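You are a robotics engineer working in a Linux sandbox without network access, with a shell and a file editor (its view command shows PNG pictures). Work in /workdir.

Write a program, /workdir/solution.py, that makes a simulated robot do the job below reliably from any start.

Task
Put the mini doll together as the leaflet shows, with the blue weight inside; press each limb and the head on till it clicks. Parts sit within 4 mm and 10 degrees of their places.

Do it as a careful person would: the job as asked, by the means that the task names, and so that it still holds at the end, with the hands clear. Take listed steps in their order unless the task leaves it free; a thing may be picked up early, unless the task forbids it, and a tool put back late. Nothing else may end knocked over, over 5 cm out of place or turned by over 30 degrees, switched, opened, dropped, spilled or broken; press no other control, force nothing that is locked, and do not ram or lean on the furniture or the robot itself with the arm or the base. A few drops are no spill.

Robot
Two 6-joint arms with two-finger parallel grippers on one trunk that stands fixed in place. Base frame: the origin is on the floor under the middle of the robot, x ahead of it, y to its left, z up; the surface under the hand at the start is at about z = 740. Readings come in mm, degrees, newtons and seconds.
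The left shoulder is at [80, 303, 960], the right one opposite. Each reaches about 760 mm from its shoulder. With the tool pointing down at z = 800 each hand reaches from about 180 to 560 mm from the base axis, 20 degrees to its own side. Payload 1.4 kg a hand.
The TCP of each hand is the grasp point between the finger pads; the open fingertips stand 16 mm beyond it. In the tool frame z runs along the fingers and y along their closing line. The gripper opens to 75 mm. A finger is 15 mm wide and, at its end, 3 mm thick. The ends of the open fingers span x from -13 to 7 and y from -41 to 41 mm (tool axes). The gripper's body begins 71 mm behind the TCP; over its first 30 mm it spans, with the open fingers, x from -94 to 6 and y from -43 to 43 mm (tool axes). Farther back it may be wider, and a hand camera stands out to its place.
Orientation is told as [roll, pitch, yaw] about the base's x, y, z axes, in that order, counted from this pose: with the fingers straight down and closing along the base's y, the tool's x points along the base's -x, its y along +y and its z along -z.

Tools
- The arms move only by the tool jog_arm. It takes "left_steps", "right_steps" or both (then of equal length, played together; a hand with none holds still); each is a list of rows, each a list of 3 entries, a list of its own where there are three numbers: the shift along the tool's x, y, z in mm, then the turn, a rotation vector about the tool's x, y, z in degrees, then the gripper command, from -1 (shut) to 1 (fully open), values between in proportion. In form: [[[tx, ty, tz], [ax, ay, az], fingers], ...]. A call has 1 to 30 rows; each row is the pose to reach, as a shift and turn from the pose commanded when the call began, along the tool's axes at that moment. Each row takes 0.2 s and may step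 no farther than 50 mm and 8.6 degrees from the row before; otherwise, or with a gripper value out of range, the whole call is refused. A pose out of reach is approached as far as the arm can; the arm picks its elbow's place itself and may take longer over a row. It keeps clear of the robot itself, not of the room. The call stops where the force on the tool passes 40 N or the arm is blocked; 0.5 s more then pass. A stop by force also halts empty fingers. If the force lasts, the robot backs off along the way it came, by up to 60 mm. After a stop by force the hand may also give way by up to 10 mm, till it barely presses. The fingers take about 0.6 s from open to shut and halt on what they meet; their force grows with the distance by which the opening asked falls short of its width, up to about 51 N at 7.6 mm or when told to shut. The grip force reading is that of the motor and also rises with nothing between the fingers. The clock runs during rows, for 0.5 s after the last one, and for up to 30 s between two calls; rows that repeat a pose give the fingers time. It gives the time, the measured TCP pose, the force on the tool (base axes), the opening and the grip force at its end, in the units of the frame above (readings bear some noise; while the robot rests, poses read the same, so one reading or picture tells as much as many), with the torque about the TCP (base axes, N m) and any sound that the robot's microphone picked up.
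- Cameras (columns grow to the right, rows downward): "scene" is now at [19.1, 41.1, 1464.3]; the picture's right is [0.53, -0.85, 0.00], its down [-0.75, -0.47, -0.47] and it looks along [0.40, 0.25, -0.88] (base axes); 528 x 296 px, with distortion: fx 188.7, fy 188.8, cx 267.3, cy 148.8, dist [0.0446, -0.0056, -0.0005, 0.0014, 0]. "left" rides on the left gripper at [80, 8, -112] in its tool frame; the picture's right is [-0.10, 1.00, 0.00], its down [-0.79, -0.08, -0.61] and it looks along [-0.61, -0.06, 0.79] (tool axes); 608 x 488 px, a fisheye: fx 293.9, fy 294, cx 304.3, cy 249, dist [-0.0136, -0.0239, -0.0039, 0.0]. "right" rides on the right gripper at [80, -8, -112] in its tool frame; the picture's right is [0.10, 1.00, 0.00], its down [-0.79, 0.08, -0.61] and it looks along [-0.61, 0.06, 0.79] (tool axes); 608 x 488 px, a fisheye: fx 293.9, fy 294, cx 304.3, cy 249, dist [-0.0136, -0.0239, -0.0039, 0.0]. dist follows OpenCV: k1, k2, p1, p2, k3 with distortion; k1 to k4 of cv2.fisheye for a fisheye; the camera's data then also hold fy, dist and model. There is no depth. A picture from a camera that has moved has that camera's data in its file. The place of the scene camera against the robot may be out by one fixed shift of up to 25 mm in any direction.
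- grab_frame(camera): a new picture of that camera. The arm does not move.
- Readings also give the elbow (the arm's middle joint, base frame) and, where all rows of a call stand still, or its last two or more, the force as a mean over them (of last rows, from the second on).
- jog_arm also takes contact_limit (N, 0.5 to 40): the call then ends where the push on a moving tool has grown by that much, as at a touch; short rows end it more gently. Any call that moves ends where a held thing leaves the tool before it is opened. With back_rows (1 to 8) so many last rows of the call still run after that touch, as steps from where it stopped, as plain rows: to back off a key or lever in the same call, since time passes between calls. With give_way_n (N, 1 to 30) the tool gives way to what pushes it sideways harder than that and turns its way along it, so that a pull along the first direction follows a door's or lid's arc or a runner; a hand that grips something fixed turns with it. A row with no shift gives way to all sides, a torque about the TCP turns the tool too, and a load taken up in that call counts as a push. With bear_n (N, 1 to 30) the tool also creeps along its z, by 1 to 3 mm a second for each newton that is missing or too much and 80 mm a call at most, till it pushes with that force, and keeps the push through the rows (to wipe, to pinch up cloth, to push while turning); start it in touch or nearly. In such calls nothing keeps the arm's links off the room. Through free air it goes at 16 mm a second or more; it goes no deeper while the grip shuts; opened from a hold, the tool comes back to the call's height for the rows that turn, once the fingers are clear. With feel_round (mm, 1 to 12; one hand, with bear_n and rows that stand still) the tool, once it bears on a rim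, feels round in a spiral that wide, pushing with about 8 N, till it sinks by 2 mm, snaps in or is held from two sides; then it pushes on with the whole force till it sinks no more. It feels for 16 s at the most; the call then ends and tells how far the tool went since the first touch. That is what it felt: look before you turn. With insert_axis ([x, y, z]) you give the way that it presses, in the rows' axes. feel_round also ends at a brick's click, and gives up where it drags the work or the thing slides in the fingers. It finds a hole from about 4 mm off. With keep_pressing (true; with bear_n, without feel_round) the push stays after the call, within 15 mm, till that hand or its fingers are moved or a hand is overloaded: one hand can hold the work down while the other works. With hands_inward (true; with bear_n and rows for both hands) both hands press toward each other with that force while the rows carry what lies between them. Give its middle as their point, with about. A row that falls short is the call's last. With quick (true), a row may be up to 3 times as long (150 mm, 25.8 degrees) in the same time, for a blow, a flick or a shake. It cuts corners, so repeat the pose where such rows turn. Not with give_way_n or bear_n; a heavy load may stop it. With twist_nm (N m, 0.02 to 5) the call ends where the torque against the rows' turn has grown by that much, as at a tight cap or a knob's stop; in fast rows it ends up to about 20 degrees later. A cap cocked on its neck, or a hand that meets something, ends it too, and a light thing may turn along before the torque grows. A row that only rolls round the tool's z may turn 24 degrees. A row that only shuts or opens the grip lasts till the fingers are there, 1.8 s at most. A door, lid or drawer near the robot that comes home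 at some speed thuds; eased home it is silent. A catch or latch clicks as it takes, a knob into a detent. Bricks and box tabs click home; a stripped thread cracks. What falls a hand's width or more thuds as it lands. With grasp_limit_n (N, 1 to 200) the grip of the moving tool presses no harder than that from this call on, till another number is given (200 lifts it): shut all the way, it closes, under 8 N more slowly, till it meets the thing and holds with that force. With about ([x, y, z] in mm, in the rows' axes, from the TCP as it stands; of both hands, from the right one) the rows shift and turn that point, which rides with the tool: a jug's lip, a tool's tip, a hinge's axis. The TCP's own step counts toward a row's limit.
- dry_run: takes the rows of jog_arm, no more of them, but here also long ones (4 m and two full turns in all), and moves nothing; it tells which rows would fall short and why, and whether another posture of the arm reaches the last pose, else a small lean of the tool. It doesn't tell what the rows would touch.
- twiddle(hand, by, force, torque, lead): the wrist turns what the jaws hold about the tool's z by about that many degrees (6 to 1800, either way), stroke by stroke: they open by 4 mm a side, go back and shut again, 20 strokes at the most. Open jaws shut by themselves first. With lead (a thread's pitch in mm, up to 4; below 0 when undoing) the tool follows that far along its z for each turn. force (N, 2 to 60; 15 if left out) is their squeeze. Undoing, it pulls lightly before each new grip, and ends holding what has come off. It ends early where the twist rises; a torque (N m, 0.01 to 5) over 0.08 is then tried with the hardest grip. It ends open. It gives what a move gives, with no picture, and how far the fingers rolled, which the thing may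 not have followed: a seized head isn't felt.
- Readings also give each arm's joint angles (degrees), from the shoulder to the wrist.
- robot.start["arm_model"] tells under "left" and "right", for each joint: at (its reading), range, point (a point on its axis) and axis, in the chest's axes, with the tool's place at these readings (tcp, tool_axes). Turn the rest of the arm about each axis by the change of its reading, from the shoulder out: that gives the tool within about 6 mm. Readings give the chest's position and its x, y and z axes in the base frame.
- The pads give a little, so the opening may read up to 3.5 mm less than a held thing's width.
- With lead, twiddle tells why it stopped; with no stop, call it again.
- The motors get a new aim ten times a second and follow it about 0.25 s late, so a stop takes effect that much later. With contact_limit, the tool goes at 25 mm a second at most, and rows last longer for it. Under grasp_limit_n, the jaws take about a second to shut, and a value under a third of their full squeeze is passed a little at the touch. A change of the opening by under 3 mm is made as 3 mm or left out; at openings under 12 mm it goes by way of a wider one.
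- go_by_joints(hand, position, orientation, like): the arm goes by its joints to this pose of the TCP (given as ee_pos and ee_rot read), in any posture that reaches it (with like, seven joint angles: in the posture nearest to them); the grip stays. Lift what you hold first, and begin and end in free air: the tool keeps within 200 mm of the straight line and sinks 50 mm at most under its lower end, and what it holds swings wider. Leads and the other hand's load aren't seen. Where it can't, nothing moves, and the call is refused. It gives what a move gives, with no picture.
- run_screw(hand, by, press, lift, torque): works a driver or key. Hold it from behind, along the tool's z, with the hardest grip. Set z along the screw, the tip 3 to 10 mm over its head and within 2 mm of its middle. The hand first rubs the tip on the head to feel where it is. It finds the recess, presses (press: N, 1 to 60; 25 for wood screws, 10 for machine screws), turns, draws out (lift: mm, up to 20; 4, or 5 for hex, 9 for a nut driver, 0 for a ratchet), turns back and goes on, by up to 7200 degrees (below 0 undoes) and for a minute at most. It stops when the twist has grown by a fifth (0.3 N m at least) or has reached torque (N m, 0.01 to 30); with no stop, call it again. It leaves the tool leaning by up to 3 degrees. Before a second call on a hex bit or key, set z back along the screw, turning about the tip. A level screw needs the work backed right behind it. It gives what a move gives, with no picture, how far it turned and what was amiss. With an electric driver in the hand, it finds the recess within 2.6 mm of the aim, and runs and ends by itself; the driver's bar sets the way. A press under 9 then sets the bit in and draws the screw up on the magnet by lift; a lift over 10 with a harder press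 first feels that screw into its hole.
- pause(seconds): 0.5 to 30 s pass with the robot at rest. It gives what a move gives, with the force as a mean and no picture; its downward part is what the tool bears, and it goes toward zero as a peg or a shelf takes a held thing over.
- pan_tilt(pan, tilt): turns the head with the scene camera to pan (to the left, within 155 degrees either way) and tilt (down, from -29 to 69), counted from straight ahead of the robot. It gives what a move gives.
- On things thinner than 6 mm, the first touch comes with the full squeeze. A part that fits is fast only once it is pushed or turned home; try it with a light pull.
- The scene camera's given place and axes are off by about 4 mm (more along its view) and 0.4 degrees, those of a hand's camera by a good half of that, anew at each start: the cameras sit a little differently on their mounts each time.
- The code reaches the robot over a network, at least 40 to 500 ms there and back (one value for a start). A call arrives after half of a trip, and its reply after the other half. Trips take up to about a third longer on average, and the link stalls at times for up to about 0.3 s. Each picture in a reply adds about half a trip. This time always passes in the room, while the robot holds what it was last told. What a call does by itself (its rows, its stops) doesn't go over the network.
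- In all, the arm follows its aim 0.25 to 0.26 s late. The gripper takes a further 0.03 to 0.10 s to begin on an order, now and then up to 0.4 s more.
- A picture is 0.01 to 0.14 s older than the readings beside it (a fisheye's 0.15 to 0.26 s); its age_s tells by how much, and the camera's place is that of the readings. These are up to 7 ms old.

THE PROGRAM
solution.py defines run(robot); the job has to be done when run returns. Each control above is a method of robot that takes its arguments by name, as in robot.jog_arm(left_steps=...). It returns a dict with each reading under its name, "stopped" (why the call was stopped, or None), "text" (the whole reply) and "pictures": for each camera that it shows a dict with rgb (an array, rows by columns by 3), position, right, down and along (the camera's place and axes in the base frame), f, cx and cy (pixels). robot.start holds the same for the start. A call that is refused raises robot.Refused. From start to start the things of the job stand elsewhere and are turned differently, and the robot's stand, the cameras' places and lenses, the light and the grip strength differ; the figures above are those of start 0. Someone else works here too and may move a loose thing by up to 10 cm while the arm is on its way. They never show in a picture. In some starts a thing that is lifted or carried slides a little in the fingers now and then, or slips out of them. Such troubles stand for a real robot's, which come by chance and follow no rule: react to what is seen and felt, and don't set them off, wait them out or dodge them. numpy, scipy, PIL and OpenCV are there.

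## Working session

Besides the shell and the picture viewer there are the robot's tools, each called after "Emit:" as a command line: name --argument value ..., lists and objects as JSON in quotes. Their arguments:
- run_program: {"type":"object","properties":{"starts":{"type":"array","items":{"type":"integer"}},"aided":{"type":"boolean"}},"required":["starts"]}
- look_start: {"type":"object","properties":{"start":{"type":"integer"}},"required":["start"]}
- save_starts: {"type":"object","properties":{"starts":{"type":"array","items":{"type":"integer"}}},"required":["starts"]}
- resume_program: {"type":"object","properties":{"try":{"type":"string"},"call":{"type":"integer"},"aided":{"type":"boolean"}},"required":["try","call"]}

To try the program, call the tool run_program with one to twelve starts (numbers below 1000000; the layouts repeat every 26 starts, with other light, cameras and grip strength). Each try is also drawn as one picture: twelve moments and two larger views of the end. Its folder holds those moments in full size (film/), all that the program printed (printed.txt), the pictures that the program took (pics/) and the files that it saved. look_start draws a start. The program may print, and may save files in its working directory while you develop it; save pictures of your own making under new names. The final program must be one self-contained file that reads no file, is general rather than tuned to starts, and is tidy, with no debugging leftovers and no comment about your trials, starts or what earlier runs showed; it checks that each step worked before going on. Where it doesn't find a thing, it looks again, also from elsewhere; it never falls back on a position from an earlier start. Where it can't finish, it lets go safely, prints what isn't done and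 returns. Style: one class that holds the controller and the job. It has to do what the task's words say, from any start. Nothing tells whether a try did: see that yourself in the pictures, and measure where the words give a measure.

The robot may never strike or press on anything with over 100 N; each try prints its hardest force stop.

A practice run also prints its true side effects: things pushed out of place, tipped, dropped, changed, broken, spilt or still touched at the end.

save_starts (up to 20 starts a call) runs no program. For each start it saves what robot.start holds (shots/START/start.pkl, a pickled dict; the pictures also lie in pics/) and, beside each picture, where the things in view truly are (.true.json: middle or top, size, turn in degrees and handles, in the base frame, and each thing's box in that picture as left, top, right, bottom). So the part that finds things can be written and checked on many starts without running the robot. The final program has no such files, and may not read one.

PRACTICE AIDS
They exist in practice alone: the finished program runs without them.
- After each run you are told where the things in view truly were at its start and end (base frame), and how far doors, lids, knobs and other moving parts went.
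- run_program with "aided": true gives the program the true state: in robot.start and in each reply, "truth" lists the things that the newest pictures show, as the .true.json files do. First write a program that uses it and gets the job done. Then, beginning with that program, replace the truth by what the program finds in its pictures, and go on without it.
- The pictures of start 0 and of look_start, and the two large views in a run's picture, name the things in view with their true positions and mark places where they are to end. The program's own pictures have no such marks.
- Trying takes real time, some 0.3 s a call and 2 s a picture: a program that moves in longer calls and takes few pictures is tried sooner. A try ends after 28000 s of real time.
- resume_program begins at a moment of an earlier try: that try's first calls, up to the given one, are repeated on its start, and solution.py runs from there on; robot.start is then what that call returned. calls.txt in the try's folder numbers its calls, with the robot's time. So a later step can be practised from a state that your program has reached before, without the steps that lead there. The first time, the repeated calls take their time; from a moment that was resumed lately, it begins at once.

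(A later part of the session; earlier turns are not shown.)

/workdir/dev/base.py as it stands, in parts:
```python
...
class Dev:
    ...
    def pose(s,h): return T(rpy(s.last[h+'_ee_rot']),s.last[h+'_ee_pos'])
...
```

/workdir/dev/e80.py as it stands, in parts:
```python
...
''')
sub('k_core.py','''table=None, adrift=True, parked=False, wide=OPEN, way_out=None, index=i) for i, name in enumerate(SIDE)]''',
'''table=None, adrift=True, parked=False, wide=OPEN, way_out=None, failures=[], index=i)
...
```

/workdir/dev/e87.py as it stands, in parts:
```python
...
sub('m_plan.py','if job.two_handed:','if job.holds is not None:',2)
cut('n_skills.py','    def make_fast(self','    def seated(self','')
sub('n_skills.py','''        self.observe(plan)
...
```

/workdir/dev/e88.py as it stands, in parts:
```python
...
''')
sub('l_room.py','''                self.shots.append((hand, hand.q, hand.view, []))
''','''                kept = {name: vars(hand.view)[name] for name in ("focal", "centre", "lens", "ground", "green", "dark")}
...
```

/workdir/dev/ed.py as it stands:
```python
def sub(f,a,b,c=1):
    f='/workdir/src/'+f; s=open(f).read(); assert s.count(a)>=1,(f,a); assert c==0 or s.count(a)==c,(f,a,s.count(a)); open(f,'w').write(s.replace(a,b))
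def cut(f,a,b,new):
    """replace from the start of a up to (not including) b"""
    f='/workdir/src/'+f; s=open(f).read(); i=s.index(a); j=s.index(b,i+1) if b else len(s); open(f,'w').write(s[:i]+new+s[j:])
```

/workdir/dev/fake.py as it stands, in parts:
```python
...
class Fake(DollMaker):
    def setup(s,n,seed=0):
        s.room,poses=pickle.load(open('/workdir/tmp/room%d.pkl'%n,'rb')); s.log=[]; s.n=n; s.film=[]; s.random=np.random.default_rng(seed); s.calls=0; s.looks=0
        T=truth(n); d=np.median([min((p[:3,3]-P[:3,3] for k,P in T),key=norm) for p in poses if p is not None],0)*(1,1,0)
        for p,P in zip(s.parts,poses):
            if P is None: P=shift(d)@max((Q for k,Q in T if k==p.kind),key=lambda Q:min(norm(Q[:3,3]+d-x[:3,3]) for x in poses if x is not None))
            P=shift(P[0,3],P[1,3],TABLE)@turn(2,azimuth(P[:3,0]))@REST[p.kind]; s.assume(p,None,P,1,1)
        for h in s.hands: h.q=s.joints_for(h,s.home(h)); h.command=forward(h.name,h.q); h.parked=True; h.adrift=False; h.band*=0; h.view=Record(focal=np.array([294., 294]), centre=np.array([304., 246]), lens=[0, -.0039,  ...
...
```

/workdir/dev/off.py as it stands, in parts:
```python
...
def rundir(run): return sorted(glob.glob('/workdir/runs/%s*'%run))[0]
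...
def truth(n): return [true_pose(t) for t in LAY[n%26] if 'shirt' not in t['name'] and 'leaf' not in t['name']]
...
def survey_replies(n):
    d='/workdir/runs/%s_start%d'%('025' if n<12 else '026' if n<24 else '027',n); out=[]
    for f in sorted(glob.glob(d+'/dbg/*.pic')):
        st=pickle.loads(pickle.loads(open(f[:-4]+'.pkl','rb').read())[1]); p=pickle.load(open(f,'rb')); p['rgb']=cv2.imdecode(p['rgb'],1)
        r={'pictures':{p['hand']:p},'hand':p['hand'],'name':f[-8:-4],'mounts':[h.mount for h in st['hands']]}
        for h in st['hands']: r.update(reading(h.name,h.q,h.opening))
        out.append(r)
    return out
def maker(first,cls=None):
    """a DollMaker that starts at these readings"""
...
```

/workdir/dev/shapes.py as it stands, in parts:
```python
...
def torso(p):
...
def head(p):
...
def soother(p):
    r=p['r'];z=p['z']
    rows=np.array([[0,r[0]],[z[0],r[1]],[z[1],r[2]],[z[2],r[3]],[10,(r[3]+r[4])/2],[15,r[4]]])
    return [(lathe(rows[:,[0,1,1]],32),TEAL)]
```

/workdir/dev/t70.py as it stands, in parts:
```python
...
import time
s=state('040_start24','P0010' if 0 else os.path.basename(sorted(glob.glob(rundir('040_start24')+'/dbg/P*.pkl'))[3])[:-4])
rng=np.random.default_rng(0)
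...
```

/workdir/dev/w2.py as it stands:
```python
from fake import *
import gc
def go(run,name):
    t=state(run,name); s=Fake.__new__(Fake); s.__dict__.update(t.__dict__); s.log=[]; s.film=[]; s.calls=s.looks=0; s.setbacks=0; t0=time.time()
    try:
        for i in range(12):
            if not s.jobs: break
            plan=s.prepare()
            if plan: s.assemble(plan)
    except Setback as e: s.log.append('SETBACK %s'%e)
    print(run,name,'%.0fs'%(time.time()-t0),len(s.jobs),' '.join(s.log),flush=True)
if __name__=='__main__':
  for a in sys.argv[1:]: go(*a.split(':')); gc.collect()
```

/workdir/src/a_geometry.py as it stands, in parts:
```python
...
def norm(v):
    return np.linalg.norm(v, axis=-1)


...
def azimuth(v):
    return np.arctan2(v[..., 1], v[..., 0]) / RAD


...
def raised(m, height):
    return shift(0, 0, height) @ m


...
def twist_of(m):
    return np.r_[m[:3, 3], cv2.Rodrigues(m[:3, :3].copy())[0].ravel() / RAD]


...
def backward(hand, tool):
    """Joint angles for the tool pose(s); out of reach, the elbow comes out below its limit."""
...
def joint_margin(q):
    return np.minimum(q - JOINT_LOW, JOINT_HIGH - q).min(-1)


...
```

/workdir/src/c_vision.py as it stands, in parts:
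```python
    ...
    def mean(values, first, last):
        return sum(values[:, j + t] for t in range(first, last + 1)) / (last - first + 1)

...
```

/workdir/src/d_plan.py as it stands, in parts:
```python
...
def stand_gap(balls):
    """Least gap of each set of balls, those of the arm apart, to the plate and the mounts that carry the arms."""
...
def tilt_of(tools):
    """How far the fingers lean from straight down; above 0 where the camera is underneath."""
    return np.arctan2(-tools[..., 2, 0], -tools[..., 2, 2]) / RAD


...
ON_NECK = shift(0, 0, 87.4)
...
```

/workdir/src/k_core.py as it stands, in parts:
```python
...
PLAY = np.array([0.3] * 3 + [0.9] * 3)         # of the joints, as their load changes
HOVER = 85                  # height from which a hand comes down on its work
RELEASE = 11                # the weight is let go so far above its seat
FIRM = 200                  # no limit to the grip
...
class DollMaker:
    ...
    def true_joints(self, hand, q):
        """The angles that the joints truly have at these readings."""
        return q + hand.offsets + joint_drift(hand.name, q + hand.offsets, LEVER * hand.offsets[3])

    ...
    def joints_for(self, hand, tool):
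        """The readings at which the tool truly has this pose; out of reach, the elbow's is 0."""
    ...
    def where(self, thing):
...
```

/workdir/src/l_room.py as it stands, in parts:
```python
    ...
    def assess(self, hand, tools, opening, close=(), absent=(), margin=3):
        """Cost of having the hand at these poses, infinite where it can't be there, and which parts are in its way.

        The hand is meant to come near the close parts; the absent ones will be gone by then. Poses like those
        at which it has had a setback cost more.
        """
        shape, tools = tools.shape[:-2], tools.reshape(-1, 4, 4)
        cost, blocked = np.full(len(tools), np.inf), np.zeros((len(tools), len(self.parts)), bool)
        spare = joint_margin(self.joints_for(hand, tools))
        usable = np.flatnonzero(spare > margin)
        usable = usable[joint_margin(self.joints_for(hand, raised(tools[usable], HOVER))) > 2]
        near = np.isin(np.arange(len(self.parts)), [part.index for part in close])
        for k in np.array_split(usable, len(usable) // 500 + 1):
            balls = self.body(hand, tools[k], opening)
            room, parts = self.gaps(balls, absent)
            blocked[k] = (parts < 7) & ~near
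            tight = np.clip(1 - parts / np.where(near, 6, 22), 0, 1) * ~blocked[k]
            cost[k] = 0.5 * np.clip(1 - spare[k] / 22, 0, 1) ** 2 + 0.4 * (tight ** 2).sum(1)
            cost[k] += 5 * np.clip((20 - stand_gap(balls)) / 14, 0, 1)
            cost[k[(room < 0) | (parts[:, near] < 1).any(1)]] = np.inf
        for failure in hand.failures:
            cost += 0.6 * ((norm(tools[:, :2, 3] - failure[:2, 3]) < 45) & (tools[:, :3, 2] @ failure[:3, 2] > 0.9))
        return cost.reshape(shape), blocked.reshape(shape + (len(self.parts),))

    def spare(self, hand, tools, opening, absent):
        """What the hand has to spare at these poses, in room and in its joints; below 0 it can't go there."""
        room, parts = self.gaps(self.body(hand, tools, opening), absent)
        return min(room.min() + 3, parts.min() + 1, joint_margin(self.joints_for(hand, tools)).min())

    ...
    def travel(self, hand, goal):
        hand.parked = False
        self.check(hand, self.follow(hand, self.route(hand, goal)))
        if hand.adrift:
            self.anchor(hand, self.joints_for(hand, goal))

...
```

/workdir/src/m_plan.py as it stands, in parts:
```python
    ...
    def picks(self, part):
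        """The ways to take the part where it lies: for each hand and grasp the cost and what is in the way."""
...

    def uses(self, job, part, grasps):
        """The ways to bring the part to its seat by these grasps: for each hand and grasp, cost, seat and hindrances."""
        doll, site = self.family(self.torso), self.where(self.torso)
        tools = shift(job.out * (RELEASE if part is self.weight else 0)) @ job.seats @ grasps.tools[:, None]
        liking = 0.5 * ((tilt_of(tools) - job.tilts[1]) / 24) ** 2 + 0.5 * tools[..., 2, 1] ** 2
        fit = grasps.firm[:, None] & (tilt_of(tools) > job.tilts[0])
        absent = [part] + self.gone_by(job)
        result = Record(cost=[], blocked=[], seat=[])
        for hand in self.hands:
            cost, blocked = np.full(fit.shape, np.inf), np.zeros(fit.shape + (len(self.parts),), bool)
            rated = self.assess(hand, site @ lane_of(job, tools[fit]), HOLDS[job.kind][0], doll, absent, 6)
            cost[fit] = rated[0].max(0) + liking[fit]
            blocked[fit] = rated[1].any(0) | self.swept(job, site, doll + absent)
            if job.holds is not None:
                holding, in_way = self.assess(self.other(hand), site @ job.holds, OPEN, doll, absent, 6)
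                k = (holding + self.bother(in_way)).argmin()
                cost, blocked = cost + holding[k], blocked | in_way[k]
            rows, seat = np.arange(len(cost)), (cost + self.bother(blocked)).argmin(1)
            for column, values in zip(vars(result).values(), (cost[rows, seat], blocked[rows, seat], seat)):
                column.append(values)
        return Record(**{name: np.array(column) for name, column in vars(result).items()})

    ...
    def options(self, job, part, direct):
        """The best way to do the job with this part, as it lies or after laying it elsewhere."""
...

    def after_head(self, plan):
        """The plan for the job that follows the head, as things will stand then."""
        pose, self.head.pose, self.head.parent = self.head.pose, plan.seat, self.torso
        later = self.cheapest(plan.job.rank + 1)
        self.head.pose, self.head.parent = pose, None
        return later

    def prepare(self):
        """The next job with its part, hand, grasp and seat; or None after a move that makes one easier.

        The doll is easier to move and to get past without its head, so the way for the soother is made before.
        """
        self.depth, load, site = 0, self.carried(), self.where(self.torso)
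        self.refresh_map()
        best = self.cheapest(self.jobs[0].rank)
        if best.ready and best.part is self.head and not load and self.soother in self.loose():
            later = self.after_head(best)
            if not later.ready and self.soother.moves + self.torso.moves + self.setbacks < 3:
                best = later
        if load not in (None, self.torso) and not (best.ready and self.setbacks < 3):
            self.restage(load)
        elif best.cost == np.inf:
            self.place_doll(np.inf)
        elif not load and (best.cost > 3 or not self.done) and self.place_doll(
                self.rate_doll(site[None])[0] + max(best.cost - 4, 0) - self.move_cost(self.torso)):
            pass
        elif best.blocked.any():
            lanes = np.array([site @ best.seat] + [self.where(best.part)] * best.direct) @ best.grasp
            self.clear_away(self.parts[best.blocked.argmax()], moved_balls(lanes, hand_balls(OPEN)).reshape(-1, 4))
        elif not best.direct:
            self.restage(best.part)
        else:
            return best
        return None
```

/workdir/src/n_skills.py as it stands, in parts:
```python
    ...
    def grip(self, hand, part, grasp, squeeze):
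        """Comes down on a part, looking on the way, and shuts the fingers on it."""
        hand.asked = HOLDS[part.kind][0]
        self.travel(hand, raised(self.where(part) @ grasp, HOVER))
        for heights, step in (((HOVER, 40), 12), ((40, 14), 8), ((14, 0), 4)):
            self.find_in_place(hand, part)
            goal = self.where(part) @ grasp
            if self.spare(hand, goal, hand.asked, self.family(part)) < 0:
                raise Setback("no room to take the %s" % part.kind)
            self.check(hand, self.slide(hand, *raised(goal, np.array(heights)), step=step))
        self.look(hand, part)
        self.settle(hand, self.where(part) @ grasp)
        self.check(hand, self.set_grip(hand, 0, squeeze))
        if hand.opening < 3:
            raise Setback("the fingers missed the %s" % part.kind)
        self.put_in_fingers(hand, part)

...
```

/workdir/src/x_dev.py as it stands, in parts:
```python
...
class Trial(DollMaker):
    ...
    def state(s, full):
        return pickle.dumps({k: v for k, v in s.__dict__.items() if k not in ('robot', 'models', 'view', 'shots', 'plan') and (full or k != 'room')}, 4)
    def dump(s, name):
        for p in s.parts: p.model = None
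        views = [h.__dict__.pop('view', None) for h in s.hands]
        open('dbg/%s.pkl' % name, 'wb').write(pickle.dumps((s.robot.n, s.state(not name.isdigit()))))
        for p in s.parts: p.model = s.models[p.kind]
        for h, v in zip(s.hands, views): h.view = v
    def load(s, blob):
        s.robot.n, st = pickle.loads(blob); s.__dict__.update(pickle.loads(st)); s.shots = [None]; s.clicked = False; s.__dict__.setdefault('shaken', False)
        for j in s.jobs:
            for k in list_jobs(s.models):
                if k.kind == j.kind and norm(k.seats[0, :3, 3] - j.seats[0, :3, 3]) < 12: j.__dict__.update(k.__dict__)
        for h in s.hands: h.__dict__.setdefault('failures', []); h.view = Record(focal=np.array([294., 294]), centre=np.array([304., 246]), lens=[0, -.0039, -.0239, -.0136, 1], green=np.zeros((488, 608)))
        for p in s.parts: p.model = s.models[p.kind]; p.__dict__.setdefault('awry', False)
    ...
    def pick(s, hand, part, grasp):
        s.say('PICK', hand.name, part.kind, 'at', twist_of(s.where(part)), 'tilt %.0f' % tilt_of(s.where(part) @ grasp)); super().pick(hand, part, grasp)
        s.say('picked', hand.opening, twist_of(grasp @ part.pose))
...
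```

View /workdir/runs/057_start147/film.png

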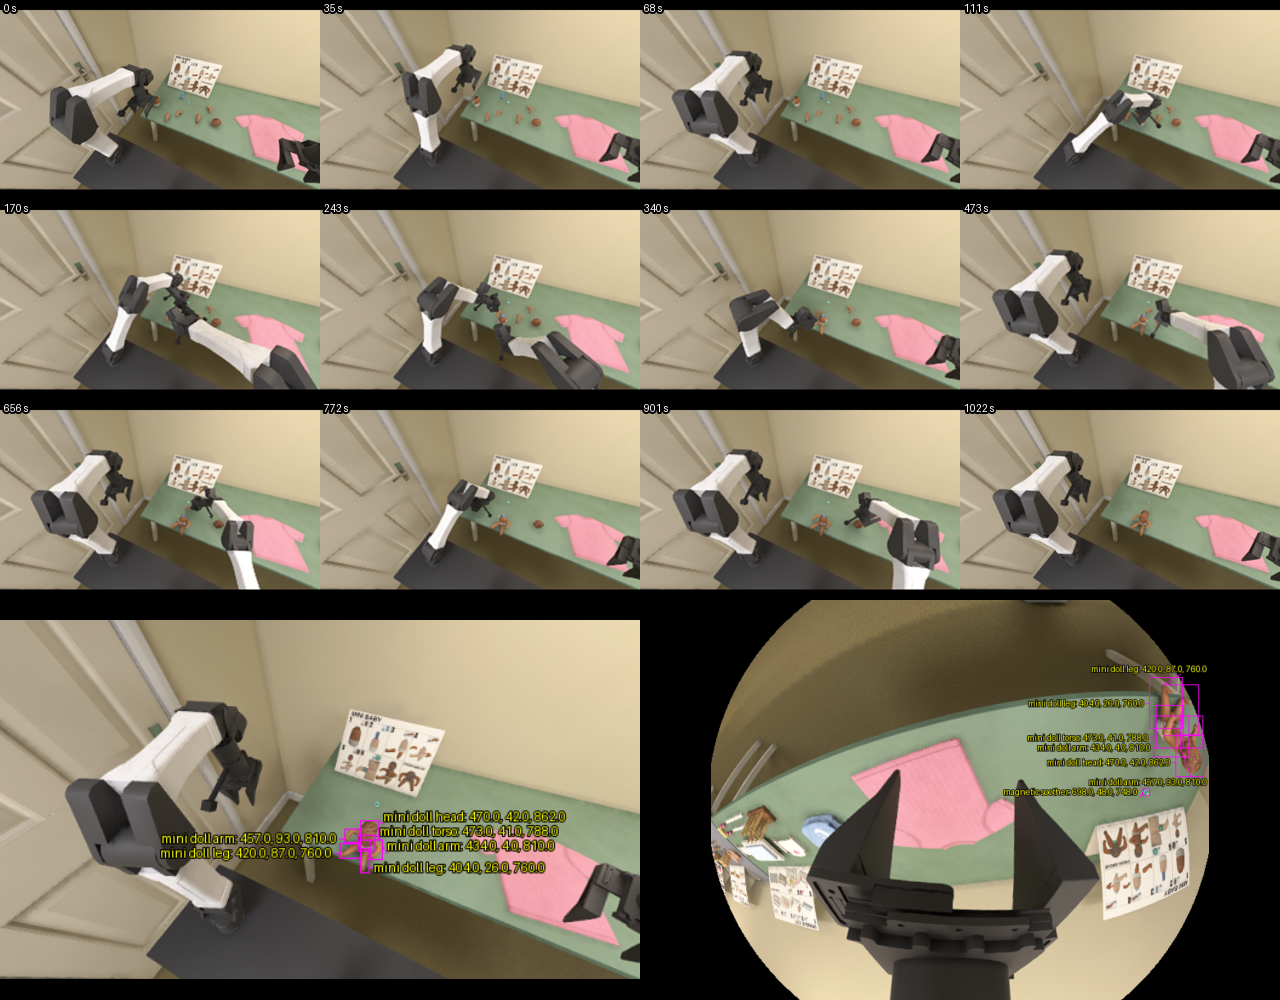

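```bash
cd /workdir/dev; export OMP_NUM_THREADS=1 OPENBLAS_NUM_THREADS=1; cat > w8.py <<'E'
from fake import *
s=state('057_start147','P0605'); p=s.soother; g=s.picks(p); W=s.where(p); h=s.hands[0]
q=s.joints_for(h,W@g.tools); m=joint_margin(q)
for k in np.argsort(-m)[:2]:
    T=W@g.tools[k]; print(twist_of(T))
    for z in (0,20,40,60,85,120): print(z,s.joints_for(h,raised(T,z)).round(1),s.true_joints(h,s.joints_for(h,raised(T,z))).round(1),backward('left',raised(T,z)).round(1))
import pickle
st=pickle.load(open(sorted(glob.glob('/workdir/shots/*/start.pkl'))[0],'rb'))
for j in st['arm_model']['left'] if isinstance(st['arm_model']['left'],list) else st['arm_model']['left'].items(): print(j)
E
python w8.py
```

```text
[685.58  51.51 762.2   17.18 127.07  -8.38]
0 [23.3 80.1 37.5 12.5 97.5  6.7] [22.8 75.  48.4  4.8 95.5  4.5] [22.8 74.5 49.   4.7 95.8  4.6]
20 [23.3 77.6 37.8 14.6 97.5  6.7] [22.8 72.6 48.6  7.1 95.5  4.5] [22.8 72.1 49.2  6.9 95.8  4.6]
40 [23.3 75.6 37.3 17.2 97.5  6.7] [22.8 70.5 48.2  9.6 95.5  4.5] [22.8 70.  48.7  9.5 95.8  4.6]
60 [23.3 74.1 35.6 20.3 97.5  6.7] [22.8 68.6 47.3 12.4 95.5  4.5] [22.8 68.2 47.7 12.4 95.8  4.6]
85 [23.3 73.5 31.2 25.4 97.5  6.7] [22.8 66.7 45.3 16.2 95.5  4.5] [22.8 66.5 45.4 16.4 95.8  4.6]
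120 [23.3 77.3 15.3 37.4 97.6  6.6] [22.8 65.6 39.6 23.1 95.5  4.5] [22.8 65.2 39.9 23.2 95.8  4.6]
[686.53  53.78 762.2   33.8  124.39 -16.48]
0 [20.4 80.9 35.6 13.9 83.5 -4.4] [19.8 75.4 47.7  5.6 81.5 -6.6] [19.8 74.9 48.3  5.3 81.7 -6.6]
20 [20.4 78.5 36.  16.  83.5 -4.4] [19.8 73.  47.8  7.8 81.5 -6.6] [19.8 72.5 48.4  7.6 81.7 -6.6]
40 [20.4 76.5 35.3 18.6 83.5 -4.4] [19.8 70.8 47.4 10.3 81.5 -6.6] [19.8 70.4 48.  10.2 81.7 -6.6]
60 [20.4 75.2 33.3 21.9 83.5 -4.4] [19.8 69.  46.5 13.1 81.5 -6.6] [19.8 68.6 46.9 13.  81.7 -6.6]
85 [20.4 75.3  0.  27.7 83.5 -4.4] [19.8 63.4 24.7 13.2 81.5 -6.6] [19.8 66.9 44.5 17.1 81.7 -6.6]
120 [20.4 78.2 13.3 38.9 83.5 -4.5] [19.8 66.2 38.3 24.1 81.4 -6.6] [19.8 65.7 38.9 23.9 81.7 -6.6]
('at', [-8.7, 10.72, 0.0, 89.45, 79.51, 90.28, -8.77])
('range', [[-148.0, 173.0], [-88.0, 118.0], [0.0, 0.0], [2.0, 175.0], [-88.0, 88.0], [2.0, 178.0], [-118.0, 118.0]])
('point', [[60.0, 300.0, -40.9], [79.8, 303.0, 0.0], [79.8, 303.0, 0.0], [128.3, 310.4, 259.4], [377.2, 348.5, 275.2], [416.6, 354.6, 201.4], [377.7, 348.8, 165.9]])
('axis', [[0.0, 0.0, -1.0], [-0.1512, 0.9885, 0.0], [0.0, 0.0, 0.0], [-0.1512, 0.9885, 0.0], [-0.1512, 0.9885, 0.0], [0.9885, 0.1512, 0.0056], [-0.0048, -0.0058, 1.0]])
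('slides', [False, False, False, False, False, False, False])
('tcp', [334.4, 349.6, 34.7])
('tool_axes', [[-1.0, 0.0013, -0.0048], [0.0013, 1.0, 0.0058], [0.0048, 0.0058, -1.0]])
```

```bash
cd /workdir/dev; export OMP_NUM_THREADS=1 OPENBLAS_NUM_THREADS=1; sed -n 232,250p ../src/m_plan.py; cat > w9.py <<'E'
from fake import *
def rep(run,name):
    s=state(run,name); s.depth=0; W=s.where(s.soother); print('==',run,name,'soother',W[:2,3].round(),'doll',s.where(s.torso)[:2,3].round(),azimuth(s.where(s.torso)[:3,0]).round(),'moves',s.soother.moves,s.torso.moves,s.setbacks)
    job=s.jobs[-1]
    if s.head.parent is None: s.head.pose,s.head.parent=ON_NECK,s.torso
    for d in (True,False):
        o=s.options(job,s.soother,d); print(d,'cost %.2f'%o.cost,o.hand.name,'ready',o.ready,'blocked',[p.kind for p,b in zip(s.parts,o.blocked) if b],'tilt %.0f'%tilt_of(W@o.grasp))
    g=s.picks(s.soother); u=s.uses(job,s.soother,g); t=tilt_of(W@g.tools).round()
    for h in (0,1): print(h,{int(a):(round(float(u.cost[h][t==a].min()),1),round(float(g.cost[h][t==a].min()),1),round(float((g.cost[h]+u.cost[h])[t==a].min()),1)) for a in np.unique(t) if np.isfinite(u.cost[h][t==a]).any()})
for a in sys.argv[1:]:
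    run,lo=a.split(':')
    for f in sorted(glob.glob(rundir(run)+'/dbg/P*.pkl')):
        if int(f[-8:-4])>=int(lo): rep(run,f[-9:-4])
E
python w9.py 057_start143:560 057_start152:560
```

```text
        moved = self.move(self.torso, sites, np.minimum(cost, by_stages), worth)
        self.site = None
        if not moved and worth == np.inf:
            raise Setback("no way to move the doll")
        return moved

    def options(self, job, part, direct):
        """The best way to do the job with this part, as it lies or after laying it elsewhere."""
        grasps = self.picks(part) if direct else grasps_of(part.kind, part.model, raised(REST[part.kind], TABLE))
        uses = self.uses(job, part, grasps)
        blocked = uses.blocked | (grasps.blocked if direct else False)
        cost = uses.cost + self.bother(blocked) + (grasps.cost if direct else self.move_cost(part) + 0.7)
        cost += 0.2 * self.setbacks * self.random.random(cost.shape)
        h, k = np.unravel_index(cost.argmin(), cost.shape)
        return Record(cost=cost[h, k], job=job, part=part, hand=self.hands[h], direct=direct, grasp=grasps.tools[k],
                      seat=job.seats[uses.seat[h, k]], blocked=blocked[h, k],
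                      ready=direct and cost[h, k] < np.inf and not blocked[h, k].any())

    def cheapest(self, rank):
== 057_start143 P0564 soother [684. -76.] doll [538. -97.] -177.0 moves 0 0 0
True cost inf left ready False blocked [] tilt -32
False cost 1.95 left ready False blocked [] tilt -32
0 {-32: (0.3, inf, inf), -24: (0.3, inf, inf), -16: (0.4, inf, inf), -8: (0.7, inf, inf), 0: (1.1, inf, inf), 8: (2.0, inf, inf), 16: (2.5, inf, inf), 24: (2.0, inf, inf), 32: (12.8, inf, inf), 40: (11.2, inf, inf), 44: (10.4, inf, inf), 48: (9.7, inf, inf)}
1 {}
== 057_start143 P0597 soother [684. -76.] doll [538. -96.] -177.0 moves 0 0 0
True cost inf left ready False blocked [] tilt -32
False cost 1.95 left ready False blocked [] tilt -32
0 {-32: (0.3, inf, inf), -24: (0.3, inf, inf), -16: (0.4, inf, inf), -8: (0.7, inf, inf), 0: (1.0, inf, inf), 8: (2.0, inf, inf), 16: (2.5, inf, inf), 24: (2.0, inf, inf), 32: (1.7, inf, inf), 40: (11.2, inf, inf), 44: (10.4, inf, inf), 48: (9.7, inf, inf)}
1 {}
== 057_start143 P0628 soother [ 523. -246.] doll [538. -97.] -177.0 moves 1 0 0
True cost inf left ready False blocked [] tilt -32
False cost 3.15 left ready False blocked [] tilt -32
0 {-32: (0.2, inf, inf), -24: (0.3, inf, inf), -16: (0.4, inf, inf), -8: (0.7, inf, inf), 0: (1.0, inf, inf), 8: (1.9, inf, inf), 16: (2.5, inf, inf), 24: (2.0, inf, inf), 32: (1.7, inf, inf), 40: (11.0, inf, inf), 44: (10.3, inf, inf), 48: (9.6, inf, inf)}
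1 {}
== 057_start143 P0660 soother [ 523. -254.] doll [538. -97.] -177.0 moves 2 0 0
True cost inf left ready False blocked [] tilt -32
False cost 4.35 left ready False blocked [] tilt -33
0 {-32: (0.2, inf, inf), -24: (0.3, inf, inf), -16: (0.4, inf, inf), -8: (0.6, inf, inf), 0: (1.0, inf, inf), 8: (1.8, inf, inf), 16: (2.4, inf, inf), 24: (2.0, inf, inf), 32: (1.7, inf, inf), 40: (10.6, inf, inf), 44: (9.8, inf, inf), 48: (9.1, inf, inf)}
1 {}
== 057_start143 P0692 soother [ 527. -265.] doll [537. -97.] -177.0 moves 3 0 0
True cost inf left ready False blocked [] tilt -32
False cost 5.55 left ready False blocked [] tilt -32
0 {-32: (0.2, inf, inf), -24: (0.3, inf, inf), -16: (0.4, inf, inf), -8: (0.6, inf, inf), 0: (1.0, inf, inf), 8: (1.8, inf, inf), 16: (2.4, inf, inf), 24: (1.9, inf, inf), 32: (1.6, inf, inf), 40: (10.7, inf, inf), 44: (10.0, inf, inf), 48: (9.3, inf, inf)}
1 {}
== 057_start143 P0737 soother [ 526. -265.] doll [537. -97.] -176.0 moves 3 0 1
True cost 0.69 right ready True blocked [] tilt -16
False cost 5.56 right ready False blocked [] tilt -34
0 {-32: (0.2, inf, inf), -24: (0.3, inf, inf), -16: (0.4, inf, inf), -8: (0.6, inf, inf), 0: (0.9, inf, inf), 8: (1.4, inf, inf), 16: (2.0, inf, inf), 24: (1.8, inf, inf), 32: (1.6, inf, inf), 40: (9.5, inf, inf), 44: (8.8, inf, inf), 48: (8.2, inf, inf)}
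1 {-32: (0.2, 0.6, 0.8), -24: (0.3, 0.4, 0.7), -16: (0.4, 0.3, 0.7), -8: (0.7, 0.2, 0.9), 40: (1.4, 0.1, inf)}
== 057_start143 P0776 soother [ 526. -265.] doll [537. -97.] -177.0 moves 3 0 1
True cost 0.74 right ready True blocked [] tilt -24
False cost 5.56 right ready False blocked [] tilt -30
0 {-32: (0.2, inf, inf), -24: (0.3, inf, inf), -16: (0.4, inf, inf), -8: (0.6, inf, inf), 0: (0.9, inf, inf), 8: (0.9, inf, inf), 16: (0.8, inf, inf), 24: (0.9, inf, inf), 32: (1.1, inf, inf), 40: (9.6, inf, inf), 44: (8.9, inf, inf), 48: (8.2, inf, inf)}
1 {-32: (0.2, 0.6, 0.8), -24: (0.3, 0.4, 0.7), -16: (0.4, 0.3, 0.7), -8: (0.7, 0.2, 0.9)}
== 057_start143 P0823 soother [ 526. -265.] doll [537. -97.] -177.0 moves 0 0 0
True cost inf left ready False blocked [] tilt -32
False cost 1.96 left ready False blocked [] tilt -33
0 {-32: (0.3, inf, inf), -24: (0.3, inf, inf), -16: (0.4, inf, inf), -8: (0.6, inf, inf), 0: (0.9, inf, inf), 8: (1.5, inf, inf), 16: (2.0, inf, inf), 24: (1.7, inf, inf), 32: (1.4, inf, inf), 40: (9.8, inf, inf), 44: (9.1, inf, inf), 48: (8.5, inf, inf)}
1 {}
== 057_start143 P0863 soother [513.  36.] doll [536. -96.] -177.0 moves 1 0 0
True cost 0.73 left ready True blocked [] tilt -24
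False cost 3.17 left ready False blocked [] tilt -32
0 {-32: (0.3, 0.6, 0.9), -24: (0.3, 0.4, 0.7), -16: (0.4, 0.3, 0.7), -8: (0.7, 0.2, 0.9), 0: (1.0, 0.2, 1.3), 8: (1.9, inf, inf), 16: (2.5, 0.0, 2.5), 24: (2.0, 0.0, 2.0), 32: (1.7, 0.0, 12.6), 40: (10.9, 0.0, 11.1), 44: (10.2, 0.1, 10.3), 48: (9.5, 0.1, 9.7)}
1 {}
== 057_start152 P0562 soother [631.  67.] doll [483. 157.] -178.0 moves 0 0 0
True cost inf left ready False blocked [] tilt -32
False cost 1.80 right ready False blocked [] tilt -32
0 {}
1 {-32: (0.1, inf, inf), -24: (0.1, inf, inf), -16: (0.3, inf, inf), -8: (0.5, inf, inf), 0: (0.9, inf, inf), 8: (1.7, inf, inf), 16: (2.3, inf, inf), 24: (1.8, inf, inf), 32: (1.4, inf, inf), 40: (1.2, inf, inf), 44: (1.1, inf, inf), 48: (9.5, inf, inf)}
== 057_start152 P0591 soother [631.  67.] doll [483. 158.] -178.0 moves 0 0 0
True cost inf left ready False blocked [] tilt -32
False cost 1.80 right ready False blocked [] tilt -32
0 {}
1 {-32: (0.1, inf, inf), -24: (0.1, inf, inf), -16: (0.3, inf, inf), -8: (0.5, inf, inf), 0: (0.9, inf, inf), 8: (1.7, inf, inf), 16: (2.3, inf, inf), 24: (1.8, inf, inf), 32: (1.4, inf, inf), 40: (1.2, inf, inf), 44: (10.2, inf, inf), 48: (9.5, inf, inf)}
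== 057_start152 P0632 soother [592. 199.] doll [483. 158.] -178.0 moves 1 0 0
True cost inf left ready False blocked [] tilt -32
False cost 3.00 right ready False blocked [] tilt -32
0 {}
1 {-32: (0.1, inf, inf), -24: (0.1, inf, inf), -16: (0.3, inf, inf), -8: (0.5, inf, inf), 0: (0.9, inf, inf), 8: (1.6, inf, inf), 16: (2.2, inf, inf), 24: (1.7, inf, inf), 32: (1.4, inf, inf), 40: (1.2, inf, inf), 44: (1.1, inf, inf), 48: (9.2, inf, inf)}
== 057_start152 P0663 soother [582. 217.] doll [483. 158.] -178.0 moves 2 0 0
True cost inf left ready False blocked [] tilt -32
False cost 4.20 right ready False blocked [] tilt -32
0 {}
1 {-32: (0.1, inf, inf), -24: (0.1, inf, inf), -16: (0.3, inf, inf), -8: (0.5, inf, inf), 0: (0.9, inf, inf), 8: (1.7, inf, inf), 16: (2.3, inf, inf), 24: (1.8, inf, inf), 32: (1.4, inf, inf), 40: (1.2, inf, inf), 44: (10.2, inf, inf), 48: (9.5, inf, inf)}
== 057_start152 P0688 soother [564. 195.] doll [483. 157.] -178.0 moves 3 0 0
True cost inf left ready False blocked [] tilt -32
False cost 5.40 right ready False blocked [] tilt -32
0 {}
1 {-32: (0.1, inf, inf), -24: (0.1, inf, inf), -16: (0.3, inf, inf), -8: (0.5, inf, inf), 0: (0.9, inf, inf), 8: (1.7, inf, inf), 16: (2.3, inf, inf), 24: (1.8, inf, inf), 32: (1.4, inf, inf), 40: (1.2, inf, inf), 44: (1.1, inf, inf), 48: (9.4, inf, inf)}
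== 057_start152 P0737 soother [564. 196.] doll [482. 158.] -178.0 moves 0 0 0
True cost inf left ready False blocked [] tilt -32
False cost 1.80 right ready False blocked [] tilt -32
0 {}
1 {-32: (0.1, inf, inf), -24: (0.1, inf, inf), -16: (0.2, inf, inf), -8: (0.5, inf, inf), 0: (0.8, inf, inf), 8: (1.5, inf, inf), 16: (2.0, inf, inf), 24: (1.7, inf, inf), 32: (1.4, inf, inf), 40: (1.1, inf, inf), 44: (1.0, inf, inf), 48: (1.0, inf, inf)}
== 057_start152 P0776 soother [452.  26.] doll [483. 157.] -178.0 moves 1 0 0
True cost 0.56 right ready True blocked [] tilt -24
False cost 3.00 right ready False blocked [] tilt -32
0 {}
1 {-32: (0.1, 0.6, 0.7), -24: (0.1, 0.4, 0.6), -16: (0.3, 0.3, 0.6), -8: (0.5, 0.2, 0.7), 0: (0.9, 0.1, 1.0), 8: (1.7, inf, inf), 16: (2.3, 0.0, 2.3), 24: (1.8, 0.0, 1.8), 32: (1.4, 0.0, 1.4), 40: (1.1, 0.0, 1.2), 44: (1.1, 0.1, 1.1), 48: (9.6, 0.1, 9.7)}
```

```bash
cd /workdir/dev; export OMP_NUM_THREADS=1 OPENBLAS_NUM_THREADS=1; cat > e89.py <<'E'
from ed import *
cut('m_plan.py','    def after_head(self, plan):','    def prepare(self):','')
sub('m_plan.py','''            later = self.after_head(best)
''','''            later = self.with_head_on(self.cheapest, best.job.rank + 1)
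''')
sub('m_plan.py','''    def uses(self, job, part, grasps):
        """The ways to bring the part to its seat by these grasps: for each hand and grasp, cost, seat and hindrances."""
''','''    def with_head_on(self, method, *arguments):
        """What the method gives as things will stand once the head is on."""
        before = self.head.pose, self.head.parent
        self.head.pose, self.head.parent = ON_NECK, self.torso
        try:
            return method(*arguments)
        finally:
            self.head.pose, self.head.parent = before

    def uses(self, job, part, grasps):
        """The ways to bring the part to its seat: for each hand and grasp, the cost, the seat and what is in the way."""
        if part is self.soother and self.head.parent is not self.torso:
            return self.with_head_on(self.uses, job, part, grasps)
''')
sub('l_room.py','''        usable = np.flatnonzero(spare > margin)
        usable = usable[joint_margin(self.joints_for(hand, raised(tools[usable], HOVER))) > 2]
''','''        usable = np.flatnonzero(spare > margin - np.clip(self.setbacks - 2, 0, 3))
        low = np.zeros(len(tools), bool)
        low[usable] = joint_margin(self.joints_for(hand, raised(tools[usable], HOVER))) < 2
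        spare[low] = np.minimum(spare[low], joint_margin(self.joints_for(hand, raised(tools[low], LOW_HOVER))))
        usable = usable[spare[usable] > 0]
''')
sub('l_room.py','''            cost[k] += 5 * np.clip((20 - stand_gap(balls)) / 14, 0, 1)
''','''            cost[k] += 5 * np.clip((20 - stand_gap(balls)) / 14, 0, 1) + 1.5 * low[k]
''')
sub('k_core.py','''HOVER = 85                  # height from which a hand comes down on its work
''','''HOVER, LOW_HOVER = 85, 50   # heights from which a hand comes down on its work; the second at the end of its reach
''')
sub('n_skills.py','''        self.travel(hand, raised(self.where(part) @ grasp, HOVER))
        for heights, step in (((HOVER, 40), 12), ((40, 14), 8), ((14, 0), 4)):
''','''        top = HOVER if joint_margin(self.joints_for(hand, raised(self.where(part) @ grasp, HOVER))) > 1 else LOW_HOVER
        self.travel(hand, raised(self.where(part) @ grasp, top))
        for heights, step in (((top, 40), 12), ((40, 14), 8), ((14, 0), 4)):
''')
E
python e89.py; python w2.py 057_start147:P0547 057_start147:P0605 057_start143:P0597 057_start152:P0591; python fake.py
```

```text
057_start147 P0547 4s 0 L:soother(52)>537,158,-10 R:head(24)*24 L:soother(-24) HOLD(tilt56 head-90 apart87)*66
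057_start147 P0605 3s 0 L:soother(52)>544,214,3 L:soother(-24) HOLD(tilt56 head-90 apart87)*65
057_start143 P0597 4s 0 R:soother(48)>534,136,14 R:head(24)*24 L:soother(-24) HOLD(tilt56 head-120 apart69)*65
057_start152 P0591 6s 0 L:soother(40)>489,-132,-53 L:head(16)*16 R:soother(-24) HOLD(tilt56 head-269 apart87)*65
 0  34s moves 3 left 0 | R:torso(24)>457,-137,-171 L:weight(40)*40 L:leg(48)*47 L:leg(24)>415,251,-111 R:leg(48)*48 L:rarm(48)*44 L:larm(32)>393,121,-118 R:larm(48)*44 L:head(40)*40 L:soother(-24) HOLD(tilt32 head-105 apart74)*66
 1  36s moves 4 left 0 | L:torso(8)>476,134,-171 L:weight(16)*16 R:leg(48)*47 R:leg(32)>639,-32,179 L:leg(48)*47 L:rarm(48)*44 R:larm(24)>529,30,-100 R:larm(48)*44 L:soother(40)>508,-33,73 R:head(40)*40 R:soother(-24) HOLD(tilt55 head-269 apart87)*66
 2  32s moves 6 left 0 | L:torso(24)>520,106,167 L:weight(40)*39 L:leg(48)*48 L:soother(24)>408,43,97 R:soother(24)>422,26,-135 R:leg(48)*48 R:larm(24)>622,-129,-114 R:larm(48)*44 L:rarm(32)>624,183,114 L:rarm(48)*44 R:head(24)>426,-118,101 L:head(24)*24 L:soother(-24) HOLD(tilt56 head-105 apart81)*65
 3  46s moves 4 left 0 | L:torso(24)>448,135,-175 L:weight(16)*16 L:leg(0)>354,155,-126 R:leg(48)*48 L:leg(24)>287,-138,34 L:leg(44)*44 CLOSE2[r 5/8 room34 weight39 arms12] R:larm(48)*44 L:rarm(24)>380,-27,166 L:rarm(48)*44 R:head(40)*39 R:soother(-24) HOLD(tilt55 head-240 apart69)*65
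 4  24s moves 2 left 0 | L:torso(32)>459,-122,-165 L:weight(40)*40 L:leg(48)*48 R:leg(48)*48 L:rarm(48)*44 L:larm(32)>457,33,168 R:larm(48)*43 L:head(40)*40 L:soother(-32) HOLD(tilt43 head-104 apart75)*57
 5  30s moves 4 left 0 | L:torso(24)>469,66,171 L:weight(16)*16 R:leg(48)*48 L:leg(48)*48 L:rarm(48)*44 R:larm(48)>559,-7,-93 R:larm(48)*44 R:head(56)>377,233,66 R:soother(40)>567,-159,79 L:head(16)*15 R:soother(-24) HOLD(tilt43 head-255 apart82)*65
 6  41s moves 4 left 0 | R:torso(24)>469,-41,-164 L:weight(32)*31 R:leg(48)*47 R:head(24)>452,-192,109 L:leg(16)>358,6,114 L:leg(48)*48 L:rarm(48)*44 R:head(24)>449,-216,105 R:larm(48)*44 R:head(16)*15 L:soother(-24) HOLD(tilt56 head-105 apart81)*65
 7  33s moves 5 left 0 | L:torso(24)>524,67,-176 L:weight(60)>585,139,-54 L:weight(24)*23 R:leg(48)*48 L:leg(48)*48 R:larm(48)>635,-152,-136 R:larm(48)*44 L:rarm(32)>644,205,131 L:rarm(48)*44 R:soother(32)>527,-94,95 R:head(44)*43 R:soother(-24) HOLD(tilt55 head-255 apart81)*66
 8  31s moves 4 left 0 | L:torso(24)>474,187,178 L:weight(16)*15 R:leg(48)*48 L:torso(32)>495,-43,-174 L:leg(48)*47 L:larm(40)>637,0,-127 R:larm(48)*44 L:rarm(24)>594,110,144 L:rarm(48)*44 R:head(32)*31 L:soother(-24) HOLD(tilt56 head-104 apart81)*65
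 9  27s moves 4 left 0 | R:torso(40)>537,50,169 L:weight(32)*31 L:leg(48)*47 R:head(24)>554,-310,-157 R:leg(48)*47 L:rarm(48)*44 R:larm(32)>624,-40,-119 R:larm(48)*44 L:soother(44)>527,181,-25 R:head(40)*40 L:soother(-24) HOLD(tilt55 head-105 apart81)*66
10  28s moves 3 left 0 | R:torso(40)>487,103,-177 L:weight(16)*16 R:leg(48)*47 L:leg(48)*48 R:larm(48)*44 L:rarm(32)>653,324,153 L:rarm(48)*44 R:soother(32)>551,-82,-71 L:head(44)*43 R:soother(-24) HOLD(tilt56 head-269 apart87)*66
11  23s moves 2 left 0 | L:torso(24)>498,30,163 L:weight(24)*24 R:leg(48)*48 L:leg(48)*48 L:rarm(48)*44 L:larm(44)>413,-65,-78 R:larm(48)*43 R:head(32)*31 L:soother(-24) HOLD(tilt55 head-89 apart87)*66
13  28s moves 5 left 0 | L:torso(32)>530,-30,-174 R:weight(52)*52 R:leg(48)*48 L:leg(48)*48 R:larm(32)>663,-154,-127 R:larm(48)*44 L:rarm(32)>612,93,117 L:rarm(48)*44 R:head(44)>637,-286,-151 R:soother(48)>550,-193,-3 R:head(32)*31 R:soother(-24) HOLD(tilt56 head-255 apart81)*66
12  36s moves 3 left 0 | L:torso(24)>469,134,-164 L:weight(24)*24 R:leg(44)*43 CLOSE2[l 9/11 room97 weight39 arms12] L:leg(44)*44 CLOSE2[r 10/12 room60 weight39 arms12] L:rarm(24)>551,208,121 L:rarm(48)*44 L:larm(32)>455,-52,-67 R:larm(48)*44 L:head(24)*24 R:soother(-24) HOLD(tilt56 head-269 apart87)*65
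14  33s moves 6 left 0 | R:torso(24)>514,-179,-174 L:weight(64)>493,-74,0 R:weight(16)*15 L:leg(48)*47 R:leg(48)*48 R:larm(48)>650,-66,-119 R:larm(48)*44 L:rarm(32)>597,162,111 L:rarm(48)*44 L:head(24)>488,0,-148 R:soother(44)>513,106,-16 R:head(16)*15 L:soother(-16) HOLD(tilt44 head-120 apart80)*73
15  36s moves 5 left 0 | L:torso(-8)>529,58,-172 L:weight(52)*51 L:leg(48)*47 L:leg(40)>577,-55,173 R:leg(48)*48 R:larm(44)>548,-35,-112 R:larm(48)*44 L:rarm(16)>557,273,96 L:rarm(48)*44 R:soother(40)>503,-130,42 R:head(40)*40 R:soother(-24) HOLD(tilt55 head-255 apart81)*65
17  17s moves 3 left 0 | L:torso(16)>459,42,172 L:weight(56)*55 R:leg(48)*48 L:leg(48)*47 L:rarm(48)*44 R:larm(40)>540,-67,-119 R:larm(48)*44 L:soother(52)>569,215,22 R:head(24)*23 L:soother(-24) HOLD(tilt55 head-89 apart87)*65
16  29s moves 3 left 0 | L:torso(24)>485,163,176 L:weight(16)*15 R:leg(48)*48 L:leg(48)*48 L:rarm(48) CLOSE2[l 11/13 room2 right arm69 arms519] CLOSE2[l 0/9 room2 torso63 arms518]*44 L:larm(48)>427,-31,-124 R:larm(48)*44 R:head(24)>413,-78,33 L:head(16)*16 R:soother(-24) HOLD(tilt43 head-255 apart82)*66
18  30s moves 5 left 0 | R:torso(32)>481,91,179 L:weight(24)*24 L:leg(48)*47 R:leg(48)*47 R:larm(44)>479,-27,-113 R:larm(48)*44 L:rarm(24)>598,246,121 L:rarm(48)*44 R:head(24)>450,-93,168 R:soother(40)>552,-164,-5 L:head(24)*23 R:soother(-24) HOLD(tilt44 head-254 apart82)*66
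19  28s moves 4 left 0 | L:torso(24)>495,126,-176 L:weight(16)*15 L:leg(48)*48 L:leg(24)>471,292,-123 R:leg(48)*48 R:larm(32)>555,-15,-119 R:larm(48)*44 L:rarm(8)>555,188,94 L:rarm(48)*44 R:head(44)*44 R:soother(-24) HOLD(tilt44 head-255 apart82)*66
20  27s moves 2 left 0 | L:torso(24)>453,204,178 L:weight(16)*15 R:leg(48)*47 L:leg(44)*44 R:larm(48)*44 L:rarm(48)*44 L:head(32)>502,27,-104 L:head(16)*16 R:soother(-24) CLOSE2[l 12/14 room122 head33 arms52] HOLD(tilt31 head-254 apart70)*65
21  28s moves 4 left 0 | L:torso(24)>532,127,172 L:weight(24)*23 L:leg(48)*48 R:leg(48)*48 R:larm(48)>646,-46,-130 R:larm(48)*44 L:rarm(40)>603,278,122 L:rarm(48)*44 R:soother(48)>490,-18,-26 R:head(48)*48 R:soother(-24) HOLD(tilt56 head-240 apart69)*65
22  32s moves 4 left 0 | R:torso(24)>474,-119,179 L:weight(40)*40 L:leg(48)*47 R:leg(48)*48 L:rarm(48)*44 R:larm(32)>595,-140,-103 R:larm(48)*43 L:head(24)>470,26,-101 L:soother(40)>531,120,68 R:head(16)*16 L:soother(-24) HOLD(tilt55 head-89 apart87)*66
23  41s moves 4 left 0 | L:torso(24)>466,17,-157 L:weight(-16)*-15 R:leg(48)*47 L:leg(16)>302,384,-104 L:leg(48)*48 L:larm(40) CLOSE0[l 13/14 room0 left arm69 arms529]>282,269,-77 CLOSE0[l 0/10 room0 right arm50 arms529] R:larm(48)*44 L:rarm(8)>280,469,-90 L:rarm(48)*44 L:head(24)*24 R:soother(-24) HOLD(tilt56 head-269 apart87)*66
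24  25s moves 2 left 0 | L:torso(16)>496,139,179 L:weight(16)*16 L:leg(48)*48 R:leg(48)*48 L:rarm(48)*44 R:larm(48)*44 L:soother(44)>452,-17,-56 L:head(24)*23 R:soother(-24) HOLD(tilt43 head-254 apart82)*66
25  22s moves 2 left 0 | R:torso(16)>492,-139,-177 L:weight(44)*43 R:leg(48)*48 L:leg(48)*48 L:rarm(48)*44 R:larm(32)>595,0,-104 R:larm(48)*44 R:head(40)*40 L:soother(-24) HOLD(tilt43 head-105 apart82)*66
```

```bash
cd /workdir/dev; export OMP_NUM_THREADS=1 OPENBLAS_NUM_THREADS=1; cat > w10.py <<'E'
from off import *
O=[]
for d in sorted(glob.glob('/workdir/runs/05[0-9]_*')+glob.glob('/workdir/runs/04[0-9]_*')):
    f=sorted(glob.glob(d+'/dbg/P*.pkl'))
    if len(f)>3:
        st=pickle.loads(pickle.loads(open(f[-1],'rb').read())[1]); O.append((int(d.split('start')[1]),[h.offsets for h in st['hands']]))
O=dict(O); A=np.array(list(O.values())).reshape(-1,6); print(len(O),A.mean(0),A.std(0),A.min(0),A.max(0)); print(np.sort(A[:,3]).round(1))
pickle.dump(A,open('/workdir/tmp/offsets.pkl','wb'))
E
python w10.py; df -h /workdir | tail -1; du -sh ../runs
```

```text
31 [0.16 0.01 0.42 0.67 0.47 0.28] [0.48 0.27 0.43 2.49 1.49 2.11] [-0.9  -0.6  -0.72 -3.35 -2.47 -5.62] [1.15 0.87 1.26 7.95 3.15 5.72]
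[-3.4 -3.3 -3.  -3.  -3.  -2.9 -2.8 -2.8 -2.8 -2.7 -2.5 -2.4 -1.9 -1.9 -1.7 -1.2 -1.  -0.9 -0.8 -0.7 -0.6 -0.5 -0.1  0.2  0.2  0.3  0.5  0.5  0.7  0.8  0.9  1.   1.   1.1  1.1  1.2  1.2
  1.4  1.5  1.7  1.8  1.8  1.9  2.   2.2  2.2  2.4  2.7  2.8  2.8  2.9  2.9  3.   3.2  3.3  3.3  3.4  3.7  5.   5.1  5.6  7.9]
/dev/vda        252G   16G   66G  19% /
14G	../runs
```

```bash
cd /workdir/dev; export OMP_NUM_THREADS=1 OPENBLAS_NUM_THREADS=1; cat > w11.py <<'E'
from fake import *
# which parts can be picked at all, for a short reach
s=maker(survey_replies(0)[0],Fake)
for n in range(26):
    s.setup(n); out=[]
    T=truth(n)
    for p in s.parts:
        Q=min((Q for k,Q in T if k==p.kind),key=lambda Q:norm(Q[:3,3]-p.pose[:3,3]),default=None)
        if Q is not None and norm(Q[:3,3]-p.pose[:3,3])<30: p.pose[:2,3]=Q[:2,3]
    s.setbacks=5
    for p in s.parts:
        for o in (-6,-4.5,-3.5,-2.5,0):
            for h in s.hands: h.offsets=np.array([0,0,.5,o,0,0.])
            if np.isfinite(s.picks(p).cost).any(): break
        if o>-6: out.append((p.kind,p.pose[:2,3].round().tolist(),o))
    print(n,out,flush=True)
E
python w11.py
```

```text
0 []
1 []
2 []
3 []
4 []
5 [('head', [703.0, -42.0], -4.5)]
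6 []
7 [('left arm', [705.0, -28.0], 0)]
8 []
9 []
10 []
11 []
12 []
13 []
14 [('left arm', [725.0, -18.0], 0)]
15 []
16 []
17 [('soother', [698.0, 48.0], 0)]
18 []
19 []
20 []
21 [('left arm', [689.0, 13.0], -4.5)]
22 []
23 []
24 []
25 []
```

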